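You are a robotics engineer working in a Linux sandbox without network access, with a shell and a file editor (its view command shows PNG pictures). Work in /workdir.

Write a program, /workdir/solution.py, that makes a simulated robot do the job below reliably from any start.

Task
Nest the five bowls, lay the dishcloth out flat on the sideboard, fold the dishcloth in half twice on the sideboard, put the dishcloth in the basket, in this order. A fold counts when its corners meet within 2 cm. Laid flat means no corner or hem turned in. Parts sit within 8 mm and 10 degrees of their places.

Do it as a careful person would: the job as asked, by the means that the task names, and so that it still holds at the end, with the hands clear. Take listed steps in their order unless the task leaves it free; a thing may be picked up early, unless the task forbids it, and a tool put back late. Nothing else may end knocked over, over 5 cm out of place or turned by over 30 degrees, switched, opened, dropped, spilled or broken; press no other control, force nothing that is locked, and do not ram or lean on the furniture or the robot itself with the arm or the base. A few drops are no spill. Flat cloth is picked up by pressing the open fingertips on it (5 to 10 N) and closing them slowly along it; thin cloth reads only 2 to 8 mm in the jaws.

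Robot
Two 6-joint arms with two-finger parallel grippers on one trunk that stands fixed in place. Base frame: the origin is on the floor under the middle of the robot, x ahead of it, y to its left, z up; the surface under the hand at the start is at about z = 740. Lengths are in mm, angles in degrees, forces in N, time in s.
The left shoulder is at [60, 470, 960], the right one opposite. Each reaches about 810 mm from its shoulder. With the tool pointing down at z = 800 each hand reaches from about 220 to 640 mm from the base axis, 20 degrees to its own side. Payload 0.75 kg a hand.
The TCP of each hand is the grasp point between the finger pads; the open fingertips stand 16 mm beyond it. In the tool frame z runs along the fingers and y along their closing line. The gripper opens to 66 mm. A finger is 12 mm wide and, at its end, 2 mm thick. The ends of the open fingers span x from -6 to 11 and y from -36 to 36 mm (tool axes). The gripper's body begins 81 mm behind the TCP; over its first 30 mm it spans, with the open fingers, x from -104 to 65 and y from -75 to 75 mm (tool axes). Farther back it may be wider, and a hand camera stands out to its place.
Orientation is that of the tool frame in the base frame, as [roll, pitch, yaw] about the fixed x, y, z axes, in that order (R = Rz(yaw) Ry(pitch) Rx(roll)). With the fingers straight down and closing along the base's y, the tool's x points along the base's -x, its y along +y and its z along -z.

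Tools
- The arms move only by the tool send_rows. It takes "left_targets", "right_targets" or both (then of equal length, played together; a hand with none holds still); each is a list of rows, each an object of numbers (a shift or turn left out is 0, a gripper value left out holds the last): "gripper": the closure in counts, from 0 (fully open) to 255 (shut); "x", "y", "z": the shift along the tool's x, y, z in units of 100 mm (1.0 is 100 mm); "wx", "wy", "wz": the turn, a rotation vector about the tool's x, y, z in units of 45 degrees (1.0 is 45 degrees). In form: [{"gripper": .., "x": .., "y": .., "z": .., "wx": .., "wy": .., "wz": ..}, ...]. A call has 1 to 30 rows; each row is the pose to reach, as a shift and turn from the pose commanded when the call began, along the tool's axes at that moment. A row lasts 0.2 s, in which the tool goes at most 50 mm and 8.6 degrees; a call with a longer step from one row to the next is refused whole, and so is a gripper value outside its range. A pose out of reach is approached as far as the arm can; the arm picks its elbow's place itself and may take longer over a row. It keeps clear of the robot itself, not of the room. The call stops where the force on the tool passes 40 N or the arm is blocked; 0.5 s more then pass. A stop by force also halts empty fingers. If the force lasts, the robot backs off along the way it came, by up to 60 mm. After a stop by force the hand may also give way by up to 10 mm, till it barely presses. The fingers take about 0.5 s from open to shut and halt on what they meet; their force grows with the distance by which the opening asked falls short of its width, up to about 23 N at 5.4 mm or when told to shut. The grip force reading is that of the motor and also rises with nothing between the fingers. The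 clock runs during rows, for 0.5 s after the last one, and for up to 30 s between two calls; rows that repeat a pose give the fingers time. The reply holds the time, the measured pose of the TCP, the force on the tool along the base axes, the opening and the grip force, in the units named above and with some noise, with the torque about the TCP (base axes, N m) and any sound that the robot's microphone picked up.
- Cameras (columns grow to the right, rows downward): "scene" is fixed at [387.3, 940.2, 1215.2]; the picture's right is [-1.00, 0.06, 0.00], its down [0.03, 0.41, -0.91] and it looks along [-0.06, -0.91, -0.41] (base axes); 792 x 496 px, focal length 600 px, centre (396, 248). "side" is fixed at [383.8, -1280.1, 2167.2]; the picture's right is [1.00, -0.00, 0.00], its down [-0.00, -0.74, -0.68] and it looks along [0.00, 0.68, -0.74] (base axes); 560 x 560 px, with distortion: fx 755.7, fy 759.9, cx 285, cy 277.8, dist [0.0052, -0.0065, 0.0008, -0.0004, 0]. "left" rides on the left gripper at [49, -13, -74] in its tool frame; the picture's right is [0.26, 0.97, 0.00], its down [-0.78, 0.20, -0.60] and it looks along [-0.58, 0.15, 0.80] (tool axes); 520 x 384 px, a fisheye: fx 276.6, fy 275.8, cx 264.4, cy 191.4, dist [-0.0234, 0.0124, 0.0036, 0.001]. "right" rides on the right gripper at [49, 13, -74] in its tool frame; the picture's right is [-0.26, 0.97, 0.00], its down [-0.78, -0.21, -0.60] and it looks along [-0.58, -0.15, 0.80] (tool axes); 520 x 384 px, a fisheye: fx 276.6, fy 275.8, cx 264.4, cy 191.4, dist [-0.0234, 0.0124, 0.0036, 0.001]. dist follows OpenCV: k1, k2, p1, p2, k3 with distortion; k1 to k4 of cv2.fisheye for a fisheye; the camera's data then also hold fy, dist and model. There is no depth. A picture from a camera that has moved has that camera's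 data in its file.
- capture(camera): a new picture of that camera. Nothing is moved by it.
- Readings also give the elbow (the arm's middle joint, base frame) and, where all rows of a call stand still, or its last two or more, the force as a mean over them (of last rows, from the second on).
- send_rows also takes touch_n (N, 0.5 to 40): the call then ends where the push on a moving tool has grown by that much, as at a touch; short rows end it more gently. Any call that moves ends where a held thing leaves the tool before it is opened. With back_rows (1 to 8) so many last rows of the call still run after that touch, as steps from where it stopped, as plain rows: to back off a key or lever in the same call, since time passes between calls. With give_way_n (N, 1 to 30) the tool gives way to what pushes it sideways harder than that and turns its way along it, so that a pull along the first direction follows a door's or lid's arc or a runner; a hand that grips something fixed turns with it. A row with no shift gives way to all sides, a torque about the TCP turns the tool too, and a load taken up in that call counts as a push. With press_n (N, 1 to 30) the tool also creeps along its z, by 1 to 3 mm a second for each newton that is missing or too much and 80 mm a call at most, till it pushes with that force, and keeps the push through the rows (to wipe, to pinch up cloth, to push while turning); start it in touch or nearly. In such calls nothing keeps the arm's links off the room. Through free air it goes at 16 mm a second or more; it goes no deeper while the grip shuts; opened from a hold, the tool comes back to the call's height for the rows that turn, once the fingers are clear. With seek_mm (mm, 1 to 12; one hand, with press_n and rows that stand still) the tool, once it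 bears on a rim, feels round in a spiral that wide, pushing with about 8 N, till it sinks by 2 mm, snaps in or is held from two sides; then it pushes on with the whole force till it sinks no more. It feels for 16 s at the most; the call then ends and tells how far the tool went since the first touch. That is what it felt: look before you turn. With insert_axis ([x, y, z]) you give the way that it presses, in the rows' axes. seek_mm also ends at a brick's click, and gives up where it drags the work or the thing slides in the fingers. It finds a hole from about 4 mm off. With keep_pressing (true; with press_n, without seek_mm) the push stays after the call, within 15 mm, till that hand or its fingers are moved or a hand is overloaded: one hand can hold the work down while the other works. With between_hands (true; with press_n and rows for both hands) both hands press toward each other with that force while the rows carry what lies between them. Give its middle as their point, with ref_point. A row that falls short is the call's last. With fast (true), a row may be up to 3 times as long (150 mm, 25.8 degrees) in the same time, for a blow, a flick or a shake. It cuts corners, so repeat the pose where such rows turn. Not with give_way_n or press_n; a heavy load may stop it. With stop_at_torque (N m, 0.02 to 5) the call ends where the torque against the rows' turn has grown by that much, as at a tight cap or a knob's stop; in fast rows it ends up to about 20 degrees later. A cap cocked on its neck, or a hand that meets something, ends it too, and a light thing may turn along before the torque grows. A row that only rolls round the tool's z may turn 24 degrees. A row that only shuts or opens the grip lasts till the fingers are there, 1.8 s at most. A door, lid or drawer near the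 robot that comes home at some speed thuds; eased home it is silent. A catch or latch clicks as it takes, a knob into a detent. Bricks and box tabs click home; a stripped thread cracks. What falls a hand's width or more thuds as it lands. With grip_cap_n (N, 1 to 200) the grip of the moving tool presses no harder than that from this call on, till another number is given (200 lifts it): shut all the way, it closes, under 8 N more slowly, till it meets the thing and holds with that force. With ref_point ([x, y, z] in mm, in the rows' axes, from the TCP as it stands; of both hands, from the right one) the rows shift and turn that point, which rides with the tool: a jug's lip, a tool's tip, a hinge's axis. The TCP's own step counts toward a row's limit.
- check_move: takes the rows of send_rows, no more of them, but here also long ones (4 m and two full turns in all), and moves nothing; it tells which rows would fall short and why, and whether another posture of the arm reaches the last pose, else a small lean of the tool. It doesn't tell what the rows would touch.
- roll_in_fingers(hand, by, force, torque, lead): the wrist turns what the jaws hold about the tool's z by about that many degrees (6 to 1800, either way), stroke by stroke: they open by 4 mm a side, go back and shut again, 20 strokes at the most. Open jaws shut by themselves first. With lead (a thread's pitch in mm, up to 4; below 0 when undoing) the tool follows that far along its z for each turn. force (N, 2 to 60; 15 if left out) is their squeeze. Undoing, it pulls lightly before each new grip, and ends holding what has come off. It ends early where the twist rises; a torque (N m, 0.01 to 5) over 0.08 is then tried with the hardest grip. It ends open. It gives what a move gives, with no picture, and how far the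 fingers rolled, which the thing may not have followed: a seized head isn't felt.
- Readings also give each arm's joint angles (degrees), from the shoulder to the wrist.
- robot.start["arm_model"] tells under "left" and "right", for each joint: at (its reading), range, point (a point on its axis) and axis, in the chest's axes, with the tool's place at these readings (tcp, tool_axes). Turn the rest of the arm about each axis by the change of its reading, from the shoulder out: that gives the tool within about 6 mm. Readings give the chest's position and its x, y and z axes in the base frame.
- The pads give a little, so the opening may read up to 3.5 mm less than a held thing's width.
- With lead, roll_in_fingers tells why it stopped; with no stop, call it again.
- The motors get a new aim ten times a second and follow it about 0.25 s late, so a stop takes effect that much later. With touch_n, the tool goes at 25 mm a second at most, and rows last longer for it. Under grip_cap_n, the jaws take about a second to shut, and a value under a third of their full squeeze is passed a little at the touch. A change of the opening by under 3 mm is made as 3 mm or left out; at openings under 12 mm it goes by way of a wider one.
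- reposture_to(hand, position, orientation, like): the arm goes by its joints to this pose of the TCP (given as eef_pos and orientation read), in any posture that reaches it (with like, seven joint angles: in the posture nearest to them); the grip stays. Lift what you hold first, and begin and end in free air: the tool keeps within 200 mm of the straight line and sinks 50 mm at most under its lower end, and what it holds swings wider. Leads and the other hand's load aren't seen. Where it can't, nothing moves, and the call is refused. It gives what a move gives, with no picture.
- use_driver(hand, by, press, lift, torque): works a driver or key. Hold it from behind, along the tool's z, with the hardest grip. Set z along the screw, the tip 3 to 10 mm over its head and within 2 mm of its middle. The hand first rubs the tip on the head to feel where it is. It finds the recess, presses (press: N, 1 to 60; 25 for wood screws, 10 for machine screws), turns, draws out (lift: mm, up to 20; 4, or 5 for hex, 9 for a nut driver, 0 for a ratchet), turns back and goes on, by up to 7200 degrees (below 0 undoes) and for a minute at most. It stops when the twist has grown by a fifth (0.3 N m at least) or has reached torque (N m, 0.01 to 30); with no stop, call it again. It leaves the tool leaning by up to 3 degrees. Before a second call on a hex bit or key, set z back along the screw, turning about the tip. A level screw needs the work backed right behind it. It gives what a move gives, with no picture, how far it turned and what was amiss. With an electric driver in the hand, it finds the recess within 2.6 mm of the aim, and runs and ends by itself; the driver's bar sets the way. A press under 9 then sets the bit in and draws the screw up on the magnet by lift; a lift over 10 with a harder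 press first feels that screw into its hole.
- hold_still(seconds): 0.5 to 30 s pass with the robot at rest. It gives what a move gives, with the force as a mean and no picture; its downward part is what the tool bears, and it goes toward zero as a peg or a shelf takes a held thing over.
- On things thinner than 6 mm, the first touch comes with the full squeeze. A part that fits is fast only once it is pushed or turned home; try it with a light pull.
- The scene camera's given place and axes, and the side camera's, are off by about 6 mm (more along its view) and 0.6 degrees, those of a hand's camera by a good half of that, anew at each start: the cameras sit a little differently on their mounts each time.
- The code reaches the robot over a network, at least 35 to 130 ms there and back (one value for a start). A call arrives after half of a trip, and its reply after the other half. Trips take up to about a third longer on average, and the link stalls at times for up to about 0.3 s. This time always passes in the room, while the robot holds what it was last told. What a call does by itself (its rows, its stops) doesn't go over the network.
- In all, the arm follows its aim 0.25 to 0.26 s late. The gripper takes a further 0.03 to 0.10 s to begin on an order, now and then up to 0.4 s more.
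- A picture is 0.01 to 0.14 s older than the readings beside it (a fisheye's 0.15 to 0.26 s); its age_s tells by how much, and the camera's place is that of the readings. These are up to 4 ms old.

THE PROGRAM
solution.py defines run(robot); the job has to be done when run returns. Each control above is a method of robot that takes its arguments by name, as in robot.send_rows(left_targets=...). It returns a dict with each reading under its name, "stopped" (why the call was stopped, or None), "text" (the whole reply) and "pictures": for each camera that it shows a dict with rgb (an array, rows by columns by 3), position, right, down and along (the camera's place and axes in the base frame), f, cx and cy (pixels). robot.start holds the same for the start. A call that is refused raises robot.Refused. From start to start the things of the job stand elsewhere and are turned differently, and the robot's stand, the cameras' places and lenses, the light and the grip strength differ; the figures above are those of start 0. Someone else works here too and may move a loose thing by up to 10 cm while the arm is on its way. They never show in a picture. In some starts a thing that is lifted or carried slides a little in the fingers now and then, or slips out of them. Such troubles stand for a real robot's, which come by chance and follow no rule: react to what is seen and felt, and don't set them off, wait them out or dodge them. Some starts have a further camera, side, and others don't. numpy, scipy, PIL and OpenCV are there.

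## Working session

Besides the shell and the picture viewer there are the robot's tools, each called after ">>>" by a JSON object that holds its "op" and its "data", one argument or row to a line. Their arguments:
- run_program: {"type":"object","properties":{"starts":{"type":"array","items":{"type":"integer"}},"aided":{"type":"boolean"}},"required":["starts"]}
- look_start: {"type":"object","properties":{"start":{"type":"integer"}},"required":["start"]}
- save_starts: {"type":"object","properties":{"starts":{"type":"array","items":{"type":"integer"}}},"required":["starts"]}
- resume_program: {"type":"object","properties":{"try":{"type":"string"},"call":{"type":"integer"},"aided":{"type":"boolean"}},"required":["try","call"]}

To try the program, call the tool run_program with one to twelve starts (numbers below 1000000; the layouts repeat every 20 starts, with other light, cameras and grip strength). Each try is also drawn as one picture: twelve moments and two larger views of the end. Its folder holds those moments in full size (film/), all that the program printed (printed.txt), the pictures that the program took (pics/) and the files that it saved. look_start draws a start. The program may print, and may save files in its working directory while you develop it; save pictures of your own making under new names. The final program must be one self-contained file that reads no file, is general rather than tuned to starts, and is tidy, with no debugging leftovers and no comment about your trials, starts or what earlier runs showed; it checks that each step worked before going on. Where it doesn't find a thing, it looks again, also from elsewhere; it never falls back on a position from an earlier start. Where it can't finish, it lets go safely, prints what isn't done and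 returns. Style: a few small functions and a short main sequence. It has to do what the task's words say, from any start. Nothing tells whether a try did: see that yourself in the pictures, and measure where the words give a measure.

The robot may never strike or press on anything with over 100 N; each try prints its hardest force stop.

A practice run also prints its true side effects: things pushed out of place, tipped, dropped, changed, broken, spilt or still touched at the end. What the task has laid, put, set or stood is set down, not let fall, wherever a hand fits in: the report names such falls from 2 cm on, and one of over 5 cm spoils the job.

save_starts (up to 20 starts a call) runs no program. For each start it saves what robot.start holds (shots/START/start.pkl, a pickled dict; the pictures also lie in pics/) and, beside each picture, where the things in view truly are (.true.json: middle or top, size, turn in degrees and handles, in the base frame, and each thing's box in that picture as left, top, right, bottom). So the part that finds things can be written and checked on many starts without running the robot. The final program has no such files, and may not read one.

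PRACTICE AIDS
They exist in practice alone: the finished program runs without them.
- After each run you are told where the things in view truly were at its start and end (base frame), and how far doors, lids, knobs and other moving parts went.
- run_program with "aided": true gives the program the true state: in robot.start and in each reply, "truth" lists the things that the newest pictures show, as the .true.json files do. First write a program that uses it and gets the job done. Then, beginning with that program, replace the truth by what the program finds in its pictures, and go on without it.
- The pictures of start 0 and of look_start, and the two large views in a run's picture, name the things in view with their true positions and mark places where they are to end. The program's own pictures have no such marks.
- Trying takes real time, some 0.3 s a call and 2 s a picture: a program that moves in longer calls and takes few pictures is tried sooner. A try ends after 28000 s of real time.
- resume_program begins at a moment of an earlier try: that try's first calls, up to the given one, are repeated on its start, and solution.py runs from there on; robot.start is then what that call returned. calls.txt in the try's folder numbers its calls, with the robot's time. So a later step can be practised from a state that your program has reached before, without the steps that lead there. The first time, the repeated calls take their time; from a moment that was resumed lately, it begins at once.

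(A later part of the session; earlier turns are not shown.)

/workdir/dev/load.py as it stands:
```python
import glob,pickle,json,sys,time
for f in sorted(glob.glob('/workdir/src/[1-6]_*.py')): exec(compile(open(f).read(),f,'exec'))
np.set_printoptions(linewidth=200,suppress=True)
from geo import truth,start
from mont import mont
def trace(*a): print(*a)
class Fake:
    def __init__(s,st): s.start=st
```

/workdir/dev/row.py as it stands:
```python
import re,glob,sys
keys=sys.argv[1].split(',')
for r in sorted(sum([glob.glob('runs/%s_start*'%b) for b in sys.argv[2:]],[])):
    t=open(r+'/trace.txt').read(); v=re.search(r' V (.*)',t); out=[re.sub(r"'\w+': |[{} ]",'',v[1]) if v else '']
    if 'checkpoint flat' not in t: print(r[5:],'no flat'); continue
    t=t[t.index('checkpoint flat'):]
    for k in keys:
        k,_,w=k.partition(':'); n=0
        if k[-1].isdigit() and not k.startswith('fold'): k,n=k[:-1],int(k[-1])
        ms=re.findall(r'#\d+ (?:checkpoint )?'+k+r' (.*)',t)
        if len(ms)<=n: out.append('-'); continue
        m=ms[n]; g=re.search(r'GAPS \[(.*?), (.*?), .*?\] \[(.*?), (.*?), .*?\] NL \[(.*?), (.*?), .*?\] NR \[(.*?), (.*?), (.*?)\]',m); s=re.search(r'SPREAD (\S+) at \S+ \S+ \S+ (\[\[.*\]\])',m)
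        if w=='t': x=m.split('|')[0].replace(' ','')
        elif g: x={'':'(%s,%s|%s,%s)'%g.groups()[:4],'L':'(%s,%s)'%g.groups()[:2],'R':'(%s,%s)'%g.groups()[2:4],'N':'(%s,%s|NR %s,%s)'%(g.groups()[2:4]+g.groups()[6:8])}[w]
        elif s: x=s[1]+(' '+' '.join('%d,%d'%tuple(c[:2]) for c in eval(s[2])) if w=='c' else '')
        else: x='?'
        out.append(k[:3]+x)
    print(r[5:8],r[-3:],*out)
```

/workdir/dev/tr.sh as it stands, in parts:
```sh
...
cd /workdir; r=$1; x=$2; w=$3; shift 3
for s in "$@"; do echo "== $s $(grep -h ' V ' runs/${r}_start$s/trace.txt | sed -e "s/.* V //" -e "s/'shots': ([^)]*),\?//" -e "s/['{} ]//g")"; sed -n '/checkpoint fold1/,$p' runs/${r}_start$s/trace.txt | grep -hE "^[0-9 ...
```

```bash
cd /workdir && diff src_091/5_cloth_view.py src/5_cloth_view.py; sed -n '/^def take_corner/,/^def base_corner/p' src_096/6_cloth.py | head -30; grep -n "def shut_slowly" -A12 src_091/6_cloth.py; cat dev/t20.py | head -40; sed -n '/^class View/,/^def /p' src/3_view.py; sed -n '/^def make_room/,$p' src/4_bowls.py
```

```text
31c31
<     def __init__(self, view, body, height=3.0, red=0.36):
---
>     def __init__(self, view, body, height=3.0):
42c42
<         checks = shrink(board & (self.redness - self.warmth > red), 2)
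---
>         checks = shrink(board & (self.redness - self.warmth > 0.36), 2)
45c45
<             cool = board & (self.warmth < np.median(self.warmth[checks]) + 0.14)
---
>             cool = board & (self.warmth < np.median(self.warmth[checks]) + 0.12)
59,60c59,60
<         """Where the cloth ends on the way from a point of it toward a heading."""
<         along, aside = np.meshgrid(np.arange(0, 220.0), np.arange(-12, 13.0, 3))
---
>         """Where the cloth's red and pink checks end on the way from a point of it toward a heading."""
>         along, aside = np.meshgrid(np.arange(0, 220.0), np.arange(-20, 21.0, 2))
62c62,63
<         return point + np.median(self.probe(self.cloth, band).sum(1)) * level(heading)
---
>         dyed = self.probe(self.cloth & grow(shrink(self.redness - self.warmth > 0.07, 2), 2), band) > 0.5
>         return point + (np.percentile((dyed * along).max(1), 75) + 1.5) * level(heading)
def take_corner(body, spot, corner):
    """Raise the crease's end, pass a finger under the end hem and take it at the corner; the span."""
    left, right = body.arms
    lifts = [{right: crease_hold(at(spot + [x, y, 0], height), lean, roll)} for x, y, height, lean, roll in (
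        (6, -4, 35, 27, 15), (14, -8, 55, 30, 5), (24, -14, 75, 32, V['roll']), (38, -20, 95, 34, V['roll']), (48, -25, 108, 36, V['roll']), (54, -32, 128, 38, V['roll']))[:V['lifts']]]

    def under(back, depth, height, width=60):
        point, axes = corner_hold(at(corner - [back, depth, 0], height), 44, 30)
        return point + axes[:, 1] * np.sign(axes[2, 1]) * width / 2, axes

    carry(body, lifts, speed=60, tolerance=1.5)
    trace("raised", truly(body))
    travel(body, left, under(34, -22, 25), clearance=75, width=60, rest=0)
    body.go({left: [under(34, -10, 10)]}, speed=40, tolerance=1.5)
    body.go({left: [under(34, 20, 8)]}, speed=40, tolerance=1.5)
    trace("under", (left.pose[0] - left.goal[0]).round(1), truly(body))
    carry(body, lifts[-2:1:-1], speed=50)
    body.go({left: [under(28, 20, 8)]}, speed=30, tolerance=1.5)
    trace("traced", truly(body))
    body.look(left)
    widths = np.linspace(60, 0, 9)[1:]
    grip = under(16, 26, 28, 0)
    commands, left.aim, left.lead = left.commands_along([between(left.goal, grip, 1 - width / 60) for width in widths], 0)
    body.send({left: commands}, list(widths))
    body.tighten([left])
    axes = left.pose[1]
    trace("in", left.width, (left.pose[0] - grip[0]).round(1), ((true_corners()[[0, 3]] - left.pose[0]) @ -axes[:, [0, 2]]).round(1).tolist(), truly(body))
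    body.look(left)
    check_hold([left])
    top, span = right.goal[0], np.linalg.norm(left.pose[0] - right.pose[0]) + 2
91:def shut_slowly(body, arms):
92-    """Shut the fingers at 40 mm a second."""
93-    for _ in range(3):
94-        if body.fingers(arms, 0, rows=max(2, round(max(arm.width for arm in arms) / 8))):
95-            break
96-
97-
98-def check_hold(arms):
99-    if not all(arm.holding for arm in arms):
100-        raise Mishap("the fingers did not catch the dishcloth")
101-
102-
103-def pinch(body, poses, force):
from chk import *
exec(open("n24.py").read())
for S in ways(103):
    for a,i in ((R,0),(L,1)):
        j=a.posture(S[0][i]); o=[]
        for s in S:
            j=a.joints_for(s[i],j)
            if j is None: o.append('X'); break
            o.append((int(j[2]),int(j[3]),int(j[4]),int(j[5])))
        print(o)
    print([gap(*s)[0] for s in S])
class View:
    """A hand camera's picture, with the arm's state when it was taken."""

    def __init__(self, picture, arm):
        self.arm, self.joints, self.width = arm, arm.joints, arm.width
        self.rgb = cv2.GaussianBlur(picture["rgb"].astype(np.float32), (0, 0), 0.7)
        hue, self.saturation, self.value = cv2.split(cv2.cvtColor(self.rgb, cv2.COLOR_RGB2HSV))
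        self.hue = np.where(hue > 300, hue - 360, hue)
        self.focal = np.array([picture["f"], picture["fy"]])
        self.centre = np.array([picture["cx"], picture["cy"]])
        self.bend = np.r_[np.array(picture["dist"])[::-1], 1.0]
        self.place()

    def place(self):
        """Work out the camera's pose from the arm's present calibration."""
        tcp, axes, _ = self.arm.chain(self.joints + self.arm.offset)
        self.tool = tcp, axes
        self.eye, self.axes = tcp + axes @ self.arm.mount[0], axes @ self.arm.mount[1]

    def pixels(self, points):
        local = (points - self.eye) @ self.axes
        angle = np.arctan2(np.linalg.norm(local[..., :2], axis=-1), local[..., 2])[..., None]
        return unit(local[..., :2]) * angle * np.polyval(self.bend, angle ** 2) * self.focal + self.centre

    def sights(self, pixels):
        """Directions of the pixels in the camera's own axes."""
        plane = (pixels - self.centre) / self.focal
        angle = bent = np.linalg.norm(plane, axis=-1, keepdims=True)
        for _ in range(4):
            angle = bent / np.polyval(self.bend, angle ** 2)
        return np.concatenate([unit(plane) * np.sin(angle), np.cos(angle)], axis=-1)

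    def on_level(self, pixels, height=0.0):
        rays = self.sights(pixels) @ self.axes.T
        return self.eye + rays * (TOP + height - self.eye[2]) / np.minimum(rays[..., 2:], -1e-3)

    def tool_pixels(self, points):
        return self.pixels(self.tool[0] + points @ self.tool[1].T)

    def hidden(self):
        """Mask of the picture's border and of what the fingers cover."""
        mask = np.ones(self.value.shape, np.uint8)
        mask[2:-2, 2:-2] = self.value[2:-2, 2:-2] < 12
        share = np.linspace(0, 1, 12)[:, None, None, None]
        for side in (-1, 1):
            hull = (FINGER_HULL + [0, self.width / 2, 0]) * [1, side, 1]
            lines = (hull[:, None] * share + hull * (1 - share)).reshape(-1, 3)
            cv2.fillConvexPoly(mask, cv2.convexHull(self.tool_pixels(lines).astype(np.int32)), 1)
        return grow(mask, 3)

    def coloured(self, low, high, least, most=1.0):
        """Mask of a range of hue and saturation."""
        return ((self.hue >= low) & (self.hue <= high) & (self.saturation >= least)
                & (self.saturation <= most) & (self.value > 20))

    def outline(self, contour, barred):
        """Sub-pixel sights along a contour, off the barred mask, weighted by the edge's sharpness."""
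        along = np.roll(contour, -4, 0) - np.roll(contour, 4, 0)
        keep = ~barred[contour[:, 1], contour[:, 0]] & (np.arange(len(contour)) % 3 == 0)
        points, across = contour[keep], unit(along[keep, ::-1] * [-1.0, 1.0])
        if len(points) < 8:
            return np.zeros((0, 3)), np.zeros(0)
        steps = np.arange(-3, 3.1, 0.25)
        profile = sample(self.rgb, points[:, None] + across[:, None] * steps[:, None])
        slope = np.linalg.norm(profile[:, 4:] - profile[:, :-4], axis=2)
        peak = np.maximum(slope - 0.85 * slope.max(1, keepdims=True), 0) + 1e-9
        shift = peak @ steps[2:-2] / peak.sum(1)
        return self.sights(points + across * shift[:, None]), np.clip(slope.max(1) / 15, 0.1, 1)


def sample(image, pixels):
def make_room(body):
    """Push the nest to the left, cradled between the open fingertips, till the cloth has room."""
    arm, base = body.left, body.bowls[0]

    def cradle(foot_y, height):
        return at((base.place[0], foot_y - 44), height), pointing(90, 24, 90)

    for _ in range(3):
        if base.place[1] > NEST_Y - 25:
            return
        travel(body, arm, cradle(base.place[1] - 22, 75), width=OPEN, rest=2)
        if follow_nest(body, body.look(arm)):
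            continue
        body.go({arm: [cradle(base.place[1] - 16, 18)]}, speed=70, tolerance=2)
        body.go({arm: [cradle(NEST_Y, 18)]}, speed=40, rest=2)
        body.go({arm: [cradle(NEST_Y - 20, 22), cradle(NEST_Y - 25, 80)]}, speed=70)
        view = overlook(body, arm, at((base.place[0], NEST_Y), 50), 250)
        for bowl in body.bowls:
            bowl.place = np.array([bowl.place[0], NEST_Y, bowl.place[2]])
        follow_nest(body, view)
    raise Unfinished("the nest could not be pushed aside to make room for the cloth")
```

```bash
cd /workdir && python3 dev/row.py fold1,in:t,spread:L,hang,turn:N,out:c,fold2 089 090 091 | cut -c1-230; cat dev/chk.py; cat dev/ev2.py
```

```text
from load import *
import pickle
st=pickle.load(open('/workdir/runs/070_start115/fold1.pkl','rb')); arms={}
for dd in st['arms']:
    a=Arm.__new__(Arm); a.__dict__.update(dd); arms[a.name]=a
R,L=arms['right'],arms['left']
def box(lo,hi,n=5): return np.stack(np.meshgrid(*[np.linspace(l,h,n) for l,h in zip(lo,hi)]),-1).reshape(-1,3)
def hull(w=0):
    P=[box((-37,-75,-105),(37,75,-65),7),box((-106,-24,-140),(0,24,-92)),box((37,-28,-100),(70,28,-60)),box((-35,-35,-230),(35,35,-105))]
    for s in np.linspace(0,61,8):
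        h=6+s*0.42; t=2+s*0.33
        for sd in (-1,1): P.append(box((3.5-h,sd*w/2,16-s),(3.5+h,sd*(w/2+t),16-s),3))
    return np.vstack(P)
def pts(p,w=0): return p[0]+(hull(w)-TIP)@p[1].T
def gap(p,q,w=0,v=0):
    from scipy.spatial import cKDTree
    return round(cKDTree(pts(p,w)).query(pts(q,v))[0].min()), round(np.linalg.norm(p[0]-190*p[1][:,2]-q[0]+190*q[1][:,2]))
def follow(a,poses,w=0):
    j=a.posture(poses[0]); last=poses[0]
    for p in poses:
        worst=0
        for s in np.linspace(0,1,11)[1:]:
            k=a.joints_for(between(last,p,s),j)
            if k is None: print('unreachable',between(last,p,s)[0].round()); return
            worst=max(worst,abs(k-j).max()); j=k
        last=p; P=pts(p,w); B=P[np.linalg.norm(P-p[0],axis=1)>45]; m=(P[:,2]>845)&(P[:,2]<890)
        print(a.name[0],(p[0]-[0,0,TOP]).round(),j.round(),'step',round(worst),'low',round(B[:,2].min()-TOP),'x',round(P[:,0].min()),round(P[:,0].max()),'slab',round(P[m,0].min()) if m.any() else None)
# ev2.py run from to starts : R tip displacement, NL displacement and corner gap per call
import sys,re,pickle,numpy as np
run,a,b=sys.argv[1:4]
for s in sys.argv[4:]:
    d='runs/%s_start%s/'%(run,s); t=open(d+'trace.txt').read(); t=t[t.index('checkpoint flat'):]
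    i,j=[int(re.search(r'#(\d+) (?:checkpoint )?'+k+' ',t)[1]) for k in (a,b)]
    L=pickle.load(open(d+'log.pkl','rb'))[0]; out=[]; R0=None; last=None
    for n,k,r in L[i-1:j]:
        c=next((x for x in r.get('truth',[]) if x['name']=='dishcloth'),None)
        if c is None or n=='capture': continue
        T=np.array(c['own_corners']); g=T[3]-T[0]; R=np.array(r['right_eef_pos'])
        if R0 is None: R0,N0=R,T[0]
        o='R%d,%d,%d'%tuple(((R-R0)/3).round()*3),'N%d,%d,%d g%d,%d,%d'%(*(T[0]-N0).round(),*g.round())
        if o[1]!=last: out.append(' '.join(o))
        last=o[1]
    print(s,' | '.join(out))Traceback (most recent call last):
  File "/workdir/dev/row.py", line 14, in <module>
    elif g: x={'':'(%s,%s|%s,%s)'%g.groups()[:4],'L':'(%s,%s)'%g.groups()[:2],'R':'(%s,%s)'%g.groups()[2:4],'N':'(%s,%s|NR %s,%s)'%(g.groups()[2:4]+g.groups()[6:8])}[w]
              ~~~~~~~~~~~~~~~~~~~~~~~~~~~~~~~~~~~~~~~~~~~~~~~~~~~~~~~~~~~~~~~~~~~~~~~~~~~~~~~~~~~~~~~~~~~~~~~~~~~~~~~~~~~~~~~~~~~~~~~~~~~~~~~~~~~~~~~~~~~~~~~~~~~~~~~^^^
KeyError: 'c'
```

```bash
cd /workdir && sed -i "s/groups()\[6:8\])}\[w\]/groups()[6:8])}.get(w,'(%s,%s|%s,%s)'%g.groups()[:4])/" dev/row.py && python3 dev/row.py fold1,raised:L,hanging:t,in:t,spread:L,turn:N,low,out:c,fold2 089 090 091 | sed 's/han([^)]*)//; s/han\[[^]]*\][0-9]*/han/' | cut -c1-220
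```

```text
089 124 147,4,('hang','turn','hover','low','OUTLINE') fol(2,-7|-1,6) - han[[-28.0,-14.6,-6.9],[-17.0,-5.6,-1.9]] in2.5[-1.1-0.4-1.2][[14.6,14.1],[22.2,45.0]] spr(-7,20) tur(-3,1|NR 522,53) low(2,-7|-1,6) out(-20,19|-4,1)
089 125 154,4,('hang','turn','hover','low','OUTLINE') fol(4,-5|-2,-5) - han[[-12.2,-2.1,2.2],[1.8,-4.1,-3.8]] in2.2[-4.1.3-1.5][[4.5,16.5],[5.1,5.9]] spr(-3,-9) tur(0,4|NR 433,108) low(4,-4|-1,-5) out30.5 -8,16 8,-10 6,-
089 126 140,0,('hang','turn','hover','low','OUTLINE') fol(10,-7|2,0) - han[[-15.2,2.6,-0.7],[-0.2,-7.4,-16.7]] in2.5[-0.3-1.30.1][[18.5,23.7],[22.5,2.8]] spr(3,-17) tur(1,-13|NR 422,115) low(10,-7|2,-1) out33.2 -4,16 2,-
089 127 147,0,('hang','turn','hover','low','OUTLINE') fol(0,0|1,2) - han[[-11.3,-2.5,0.6],[2.7,-3.5,-2.4]] in2.5[1.8-2.10.5][[14.1,17.9],[12.1,10.5]] spr(0,-6) tur(-1,-4|NR 446,114) low(0,1|1,1) out39.6 -15,15 15,-9 14,-
089 128 154,0,('hang','turn','hover','low','OUTLINE') fol(0,1|1,2) - han[[-7.8,-0.3,0.1],[7.2,-6.3,-9.9]] in2.2[-0.2-1.52.][[13.0,18.2],[14.8,4.1]] spr(0,-12) tur(2,-8|NR 417,111) low(0,1|2,3) out22.3 -1,12 0,-2 1,-10 -1
089 129 140,4,('hang','turn','hover','low','OUTLINE') fol(1,2|1,3) - han[[-2.8,-2.6,0.2],[10.2,-4.6,-2.8]] in2.4[2.-0.20.3][[12.1,11.9],[12.2,5.5]] spr(-2,-5) tur(4,-9|NR 419,124) low(1,1|2,3) out30.1 -4,14 4,-4 6,-14 -6
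089 130 147,4,('hang','turn','hover','low','OUTLINE') fol(5,3|23,4) - han[[-2.7,0.4,1.9],[1.3,-3.6,-7.1]] in2.4[2.3-1.5-0.3][[12.8,23.2],[17.0,12.3]] spr(-1,-10) tur(19,0|NR 461,116) low(6,4|21,3) out19.1 -1,8 -8,-2 11,-
089 131 154,4,('hang','turn','hover','low','OUTLINE') fol(1,0|-1,4) - han[[-2.4,-1.3,-1.0],[8.6,-9.3,-6.0]] in2.2[-1.4-0.6-1.6][[12.6,13.7],[8.3,1.8]] spr(-5,-12) tur(0,-11|NR 416,119) low(1,0|-1,3) out30.3 -7,12 6,0 7,-
089 132 140,0,('hang','turn','hover','low','OUTLINE') fol(2,0|1,2) - han[[0.3,-0.1,0.6],[11.3,-11.1,-5.4]] in2.2[1.9-2.20.1][[10.4,18.9],[7.3,3.5]] spr(-4,-13) tur(-21,5|NR 449,114) low(2,-1|1,2) out21.4 0,10 10,-3 -10,1
089 133 147,0,('hang','turn','hover','low','OUTLINE') fol(0,1|2,2) - han[[-1.9,-1.7,1.0],[11.1,-1.7,-2.0]] in2.3[-0.4-1.-0.1][[10.3,18.1],[10.4,11.7]] spr(-2,-6) tur(2,-4|NR 455,110) low(0,1|1,1) out18.7 -5,8 5,-4 6,-7 -
089 134 154,0,('hang','turn','hover','low','OUTLINE') fol(1,1|3,5) - han[[-5.8,-5.3,-2.9],[4.2,-1.3,-2.9]] in2.3[-0.8-0.2-0.8][[14.0,20.9],[15.0,18.9]] spr(2,-3) tur(0,-3|NR 488,117) low(1,1|2,4) out24.2 -10,8 9,-4 9,-7 
089 135 140,4,('hang','turn','hover','low','OUTLINE') fol(1,1|2,4) - han[[-1.4,-0.5,-0.4],[10.6,-1.5,-2.4]] in2.5[0.7-0.-0.8][[13.0,18.6],[11.7,12.1]] spr(0,-5) tur(0,-4|NR 460,114) low(1,1|2,4) out19.0 -4,10 5,-4 4,-8 -
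090 136 0,('hang','low','pinned','scooped','top'),20,5,35,40,0 fol(35,-9|-3,-5) - han[[-29.9,5.5,5.8],[-15.9,-0.5,-13.2]] in2.3[-1.0.20.2][[18.6,34.4],[27.4,14.8]] spr(9,-15) tur(-3,10|NR 470,121) low(35,-6|-4,-3) out29.
090 137 1,('hang','low','pinned','scooped','top'),20,5,35,40,0 fol(3,-2|2,1) - - in2.351[[16.7,37.3],[11.2,7.3]] spr(3,-17) tur(-25,5|NR 480,98) low(4,-2|2,1) out32.6 -7,17 14,-8 -11,0 4,-9 fol32.6
090_start138 no flat
090 139 1,('hang','low','pinned','scooped','top'),12,4,45,40,22 fol(2,-1|2,3) - - in2.442[[-1.5,3.2],[14.5,7.6]] spr(13,2) tur(-40,29|NR 501,83) low(2,-1|2,4) out62.2 -18,13 32,-24 -7,4 -8,8 fol62.6
090 140 0,('hang','low','pinned','scooped','top'),20,4,45,40,30 fol(1,-1|-8,0) - - - - - low(1,-1|-9,0) - -
090 141 1,('hang','low','pinned','scooped','top'),20,4,45,40,30 fol(3,-3|2,1) - - - - - low(4,-3|2,2) - -
090 142 0,('hang','low','pinned','scooped','top'),20,5,35,40,0 fol(0,-1|1,0) - han[[-1.2,1.7,0.4],[16.8,-19.3,-15.6]] in1.7[-1.6-0.1-0.7][[12.2,17.1],[11.5,-11.4]] spr(0,-22) tur(-19,1|NR 431,130) low(0,-1|1,1) out65.3 2
090 143 1,('hang','low','pinned','scooped','top'),20,5,35,40,0 fol(4,0|-3,-1) - - in2.153[[11.4,43.4],[13.2,8.2]] spr(11,-23) tur(-39,22|NR 489,87) low(4,1|-5,0) out44.8 -5,16 18,-14 -21,8 9,-10 fol44.8
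090 144 0,('hang','low','pinned','scooped','top'),12,4,45,40,22 fol(3,-1|13,2) - han[[-6.8,7.0,13.5],[4.2,-3.0,0.5]] in2.4[-0.50.4-0.6][[10.1,32.4],[12.2,15.6]] spr(4,-13) tur(2,-5|NR 452,105) low(3,-1|12,2) out30.1 1,17
090 145 1,('hang','low','pinned','scooped','top'),12,4,45,40,22 fol(4,-2|1,3) - - in2.351[[16.3,41.5],[16.0,10.2]] spr(10,-21) tur(-32,26|NR 509,64) low(4,-3|1,3) out74.2 -8,33 24,-34 -6,-7 -10,7 fol74.2
090 146 0,('hang','low','pinned','scooped','top'),20,4,45,40,30 fol(27,-1|1,0) - han[[-22.0,5.3,5.5],[-5.0,-7.7,-3.5]] in2.6[2.3-0.-0.4][[16.6,32.2],[14.0,12.6]] spr(-2,-16) tur(0,-8|NR 446,133) low(27,-1|1,-1) out18.5 4
090 147 1,('hang','low','pinned','scooped','top'),20,4,45,40,30 fol(3,1|-5,-1) - - in6.652[[20.0,35.5],[21.0,16.1]] spr(17,-16) tur(-68,57|NR 519,40) low(4,1|-6,-1) out(18,-43|-62,63) fol(16,-44|-62,63)
091_start128 no flat
```

```bash
cd /workdir && for d in runs/096_start*; do echo -n "${d: -3} "; grep -o "lifts': [0-9]" $d/trace.txt | tr '\n' ' '; grep -h " crease \[" $d/trace.txt | head -1 | sed 's/.*crease //; s/| GAPS//; s/ NR.*//' | tr '\n' ' '; grep -h " raised " $d/trace.txt | sed 's/.*GAPS//; s/ NR.*//'; done; ls runs/089_start127 | head -20; python3 dev/ev2.py 089 crease in 127 133 128 126 | cut -c1-700
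```

```text
120 lifts': 5 [394.1 127.5 740. ] [352.6 109.5 745. ]  [0, -3, 2] [1, 0, 2] NL [476, 131, 741]  [1, -6, 3] [0, 1, 2] NL [458, 136, 748]
121 lifts': 5 [394.9 117.8 740. ] [354.4  99.8 745. ]  [-3, -5, 2] [1, -3, 2] NL [472, 135, 741]  [-2, -8, 4] [2, -3, 2] NL [460, 138, 752]
122 lifts': 5 [392.5 132.  740. ] [348. 114. 745.]  [-3, -8, 2] [1, -6, 1] NL [472, 140, 741]  [4, -10, 3] [0, -5, 1] NL [445, 147, 745]
123 lifts': 6 [393.7 128.3 740. ] [347.2 110.3 745. ]  [1, -2, 2] [2, 0, 2] NL [473, 135, 741]  [10, -7, 2] [3, 0, 2] NL [412, 128, 745]
124 lifts': 6 [393.1 132.4 740. ] [348.6 114.4 745. ]  [-3, -6, 2] [0, 0, 2] NL [467, 137, 741]  [12, -6, 12] [0, -1, 2] NL [425, 136, 750]
125 lifts': 6 [397.1 134.8 740. ] [348.6 116.8 745. ]  [2, -10, 2] [0, -7, 1] NL [463, 141, 741]  [10, -13, -1] [0, -7, 1] NL [415, 140, 753]
126 lifts': 5 [400.4 127.4 740. ] [349.9 109.4 745. ]  [1, -3, 2] [4, 3, 1] NL [465, 142, 741]  [0, -4, 4] [3, 3, 1] NL [457, 143, 749]
127 lifts': 5 [399.5 129.7 740. ] [349.  111.7 745. ]  [-1, -5, 2] [4, -2, 2] NL [463, 142, 741]  [0, -7, 4] [3, -2, 2] NL [443, 145, 749]
128 lifts': 5 [402.2 138.  740. ] [351.7 120.  745. ]  [9, -11, 2] [8, -9, 2] NL [449, 151, 741]  [5, -9, -1] [9, -6, 2] NL [456, 149, 763]
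129 lifts': 6 [401.8 130.7 740. ] [350.3 112.7 745. ]  [0, -3, 2] [6, 2, 1] NL [474, 140, 741]  [10, -6, -1] [6, 2, 0] NL [413, 132, 752]
130 lifts': 6 [401.  135.8 740. ] [348.5 117.8 745. ]  [-1, -3, 2] [9, 0, 1] NL [466, 148, 741]  [-9, -13, 15] [10, 3, 1] NL [462, 152, 784]
131 lifts': 6 [400.  130.5 740. ] [350.5 112.5 745. ]  [-1, -9, 3] [1, -5, 1] NL [470, 140, 741]  [9, -14, -2] [1, -5, 1] NL [416, 138, 757]
calls.txt
cmd.pkl
film
film.png
flat.pkl
fold1.pkl
fold2.pkl
hang.pkl
log.pkl
pics
printed.txt
slid.pkl
solution.py
trace.txt
127 R0,0,0 N0,0,0 g0,0,2 | R0,291,-144 N-2,1,0 g-4,0,2 | R6,285,-132 N-2,0,0 g-4,1,2 | R27,273,-72 N-12,6,0 g-3,0,3 | R45,249,-15 N-82,1,27 g10,-3,-1 | R48,228,27 N-88,2,82 g11,-3,-2 | R48,216,27 N-107,-17,84 g14,-1,-3 | R48,216,27 N-108,-18,84 g14,-1,-3 | R48,216,30 N-100,-11,88 g13,-3,-3 | R48,219,33 N-103,-13,90 g13,-2,-3 | R45,216,30 N-110,-18,86 g13,0,-3 | R45,216,30 N-107,-15,87 g14,-1,-3 | R45,216,30 N-99,-16,87 g3,-7,-3
133 R0,0,0 N0,0,0 g0,1,2 | R-3,285,-141 N-1,0,0 g-7,1,2 | R3,279,-129 N-1,-1,0 g-8,2,2 | R30,267,-66 N-11,4,0 g-3,-1,4 | R54,240,-6 N-48,14,39 g4,-4,0 | R60,216,30 N-98,-4,84 g11,0,-3 | R57,204,30 N-110,-18,85 g12,0,-4 | R57,204,30 N-109,-16,85 g13,-1,-3 | R57,204,33 N-109,-16,89 g13,-1,-4 | R60,204,36 N-108,-17,91 g12,0,-4 | R60,204,36 N-108,-17,91 g13,0,-3 | R60,204,36 N-108,-18,92 g12,0,-4 | R60,204,39 N-108,-18,93 g13,0,-4 | R60,204,39 N-95,-20,93 g1,-5,-4
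128 R0,0,0 N0,0,0 g0,1,2 | R-12,291,-147 N-6,1,0 g-5,1,2 | R21,267,-84 N-23,7,0 g-2,-1,3 | R39,243,-24 N-53,15,41 g5,-4,-2 | R42,222,15 N-94,2,87 g11,-4,-7 | R42,210,15 N-108,-9,89 g14,-7,-10 | R42,210,15 N-109,-10,89 g14,-6,-10 | R45,210,21 N-104,-10,97 g15,-6,-10 | R42,213,21 N-112,-13,95 g15,-5,-11 | R42,210,21 N-108,-11,96 g15,-6,-10 | R45,210,24 N-107,-12,99 g14,-6,-10 | R45,210,24 N-107,-11,100 g15,-7,-10 | R45,210,27 N-106,-11,101 g14,-6,-11 | R45,210,27 N-106,-11,101 g14,-6,-10 | R45,210,27 N-106,-11,102 g15,-6,-11 | R45,210,27 N-106,-11,102 g15,-6,-10 | R45,210,27 N-105,-11,103 g14,-6,-11 | R45,210,30 N-101,-14,103 g2,-10,-10
126 R0,0,0 N0,0,0 g10,-7,1 | R15,276,-147 N0,-1,0 g3,-5,2 | R21,273,-129 N-2,0,0 g2,-5,2 | R48,264,-63 N-20,6,0 g4,-5,3 | R72,237,0 N-53,12,46 g8,-5,-7 | R81,213,42 N-84,4,98 g10,-7,-12 | R81,198,42 N-96,-8,101 g14,-9,-15 | R81,198,42 N-102,-11,101 g16,-9,-16 | R81,198,42 N-103,-12,102 g16,-9,-16 | R81,198,42 N-102,-12,102 g15,-9,-15 | R81,198,42 N-102,-12,103 g15,-9,-16 | R81,198,42 N-102,-12,103 g15,-9,-15 | R81,198,45 N-91,-9,104 g2,-14,-16
```

```bash
cd /workdir && cat runs/09[4-8]_start*/trace.txt | grep '!!' | sed 's/^[0-9]* #[0-9]* //; s/[0-9.]\+/N/g' | cut -c1-170 | sort | uniq -c | sort -rn | head -20; python3 - <<'E'
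import pickle,glob,collections,re
c=collections.Counter()
for d in glob.glob('runs/09[5-8]_start*'):
    try: L=pickle.load(open(d+'/log.pkl','rb'))[0]
    except Exception as e: continue
    for n,k,r in L:
        if r.get('stopped'): c[re.sub(r'[0-9.]+','N',str(r['stopped']))[:120]]+=1
print(c)
E
python3 dev/row.py fold1,in:t,spread:L,turn:N,out:c,fold2,OUTLINE2 095 097 | cut -c1-200; tail -n 3 runs/097_start133/trace.txt | cut -c1-250
```

```text
      5 !! send_rows stopped in row N (right hand): the held thing left the tool; the commanded pose is now the measured one
      4 !! send_rows left hand out of reach, approached as far as the arm can: row N (row N: joint N at its end (N is at the shoulder); short by N mm and N degrees)
      3 !! send_rows stopped in row N (right hand): the force on the tool changed by as much as was asked; the commanded pose now lies on the row's line, as far along as the tool
      3 !! send_rows stopped in row N (left hand): the held thing left the tool; the commanded pose is now the measured one
      1 !! send_rows stopped in row N (right hand): the force on the tool passed its limit at N N (the readings are from after the stop); the commanded pose is now the measured o
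      1 !! send_rows stopped in row N (left hand): the force on the tool changed by as much as was asked; the commanded pose now lies on the row's line, as far along as the tool 
Counter({'stopped in row N (right hand): the held thing left the tool; the commanded pose is now the measured one': 5, 'stopped in row N (left hand): the held thing left the tool; the commanded pose is now the measured one': 3, 'stopped in row N (right hand): the force on the tool changed by as much as was asked; the commanded pose now lies on the': 3, 'stopped in row N (right hand): the force on the tool passed its limit at N N (the readings are from after the stop); the': 1})
095 120 0,9 fol(0,0|1,2) in2.5[-2.80.2-4.7][[17.5,23.9],[12.4,23.7]] spr(-5,-3) tur(30,-16|NR 455,107) out37.7 -4,10 -10,-2 20,-18 -6,8 fol37.7 OUT34.0
095 121 1,9 fol(0,-1|9,2) in2.7[-1.-1.-3.7][[13.1,25.2],[11.7,24.1]] spr(-2,-3) tur(25,-16|NR 448,116) out33.0 -3,10 -10,0 16,-16 -4,6 fol32.2 OUT26.3
095 123 1,7 fol(-1,-4|5,0) in2.5[0.1-0.3-3.4][[13.6,29.0],[11.9,24.7]] spr(-3,-5) tur(17,-4|NR 453,111) out22.9 6,7 -16,-2 4,-6 6,2 fol23.4 OUT24.2
095 124 0,9 fol(2,-3|1,3) in2.5[-2.0.6-3.5][[15.8,25.9],[11.1,23.6]] spr(-5,-4) tur(17,-9|NR 453,115) out24.7 3,10 -12,-3 9,-14 1,7 fol24.7 OUT17.5
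095 125 1,9 fol(0,0|6,4) in2.5[-2.7-1.5-5.3][[4.2,26.1],[2.3,24.8]] spr(-3,-2) tur(39,-20|NR 426,111) out45.7 0,6 -26,5 16,-13 10,2 fol45.7 -
095 126 0,7 fol(0,-2|2,0) in2.7[-1.50.2-4.3][[11.3,27.3],[9.1,23.7]] spr(-3,-5) tur(9,-5|NR 458,111) out16.4 1,8 -6,-3 3,-8 2,3 fol15.4 OUT18.9
095 127 1,7 fol(0,-3|4,2) in2.7[0.1-1.-3.][[11.5,23.0],[8.7,19.9]] spr(-3,-5) tur(14,-9|NR 438,114) out18.7 6,5 -12,3 2,-6 6,-1 fol18.5 OUT22.9
095 128 0,9 fol(4,-1|2,1) in2.5[-2.7-0.7-5.2][[13.6,26.0],[15.7,26.3]] spr(2,-3) tur(63,-34|NR 423,112) out72.0 3,3 -39,12 26,-19 9,3 fol71.6 OUT63.7
095 129 1,9 fol(-1,-3|5,2) in2.6[-2.6-0.9-4.9][[18.4,27.3],[14.3,25.1]] spr(-6,-4) tur(19,-8|NR 459,113) out23.0 -2,9 -8,-2 11,-10 -2,4 fol23.0 OUT19.3
095 130 0,7 fol(7,-4|1,-2) in2.4[-0.-1.60.6][[-9.5,18.8],[-11.9,18.9]] spr(-1,-3) tur(29,-17|NR 432,121) out34.0 2,-1 -18,9 12,-7 3,-2 fol33.1 OUT39.0
095 131 1,7 fol(0,-2|0,0) in3.2[-0.7-0.2-4.3][[18.9,6.8],[9.8,28.5]] spr(-10,15) tur(6,-2|NR 488,113) out37.9 -11,-3 8,-5 14,-7 -11,15 fol37.9 OUT37.5
095 134 0,7 fol(0,-2|2,1) in2.6[0.3-0.9-5.][[14.7,29.3],[8.3,27.0]] spr(-7,-3) tur(44,-30|NR 448,111) out54.4 4,6 -28,12 18,-17 8,-1 fol54.4 OUT50.6
097 128 320 fol(3,-6|1,3) in2.4[-1.0.7-5.2][[4.0,29.2],[0.9,25.2]] spr(-3,-5) tur(6,-7|NR 432,55) out62.8 22,0 -25,12 -20,6 23,-19 fol(0,-33|6,-6) -
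097 129 312 fol(2,-3|2,-1) in2.6[-1.80.4-7.3][[22.2,28.9],[17.1,28.7]] spr(-5,-2) tur(53,-42|NR 436,78) out83.2 -11,25 -19,-2 34,-45 -4,21 fol83.2 OUT68.3
097 130 304 fol(2,-4|1,0) in2.7[-1.30.7-4.3][[20.5,26.8],[17.3,24.4]] spr(-4,-4) tur(15,-10|NR 473,72) out23.7 3,6 -9,-2 6,-11 -1,6 fol19.9 OUT36.4
097 131 294 fol(1,-1|4,2) in2.5[-2.70.4-5.7][[9.4,32.0],[7.0,31.3]] spr(-3,-2) tur(51,-29|NR 410,89) - - -
097 132 320 fol(2,2|7,4) in2.6[-1.10.2-4.6][[7.1,29.1],[6.4,29.9]] spr(-1,-2) tur(45,-33|NR 436,66) - - -
097 133 312 fol(0,-2|2,1) in2.6[-1.20.1-1.8][[14.4,29.0],[12.7,24.7]] spr(-3,-4) tur(32,-16|NR 428,84) out49.4 6,7 -24,8 8,-5 12,-11 fol40.6 OUT47.2
097 134 304 fol(0,-2|1,0) in2.6[-2.9-0.3-5.8][[20.5,27.7],[18.6,25.0]] spr(-2,-4) tur(4,-2|NR 487,78) out10.6 -1,4 0,-4 3,-5 -1,4 fol11.5 OUT12.4
097 135 294 fol(11,-2|2,-7) in2.3[-2.4-1.4-4.2][[7.7,31.9],[16.1,30.0]] spr(7,-4) tur(20,-5|NR 461,96) out38.3 -12,11 -4,-10 16,-14 0,12 fol38.9 OUT30.1
097 136 320 fol(2,-1|1,2) in2.3[-0.2-1.2-4.1][[10.1,27.7],[3.3,28.3]] spr(-7,-1) tur(48,-43|NR 436,81) out84.5 -12,24 -11,-2 39,-44 -15,22 fol84.5 -
097 137 312 fol(-1,-1|1,2) in2.5[-1.61.2-5.6][[18.0,27.3],[11.5,27.4]] spr(-7,-2) tur(51,-50|NR 457,90) out85.4 -10,24 -18,2 38,-46 -10,22 fol85.4 -
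097 138 304 fol(0,-2|1,1) in2.6[-0.80.-1.9][[12.5,27.5],[10.7,23.2]] spr(-2,-5) tur(21,-8|NR 436,81) out27.0 3,14 -14,-7 7,-12 4,6 fol29.4 OUT45.1
097 139 294 fol(1,-2|3,1) in2.4[-0.4-0.3-0.8][[18.9,27.6],[15.2,25.8]] spr(-5,-5) tur(18,-10|NR 453,71) out28.6 7,11 -16,-6 2,-14 8,8 fol28.9 OUT39.5
492 #342 scooped 4.0 [1.1 1.7 3.6] | SPREAD 39.6 at [447, 83, 745] [[4, 9, -4], [-24, 4, -4], [9, -10, -4], [12, -3, 11]] top 786 open 0.26
505 #349 rim | SPREAD 45.9 at [508, -269, 749] [[10, 17, 11], [-29, -2, -4], [2, -15, -4], [16, 1, -2]] top 799 open 0.28
512 #354 OUTLINE [ 431. -366.] [183. 168.] 89 25886 | SPREAD 47.2 at [504, -282, 746] [[10, 22, 0], [-28, -6, 0], [2, -18, 0], [16, 0, 0]] top 783 open 0.30
```

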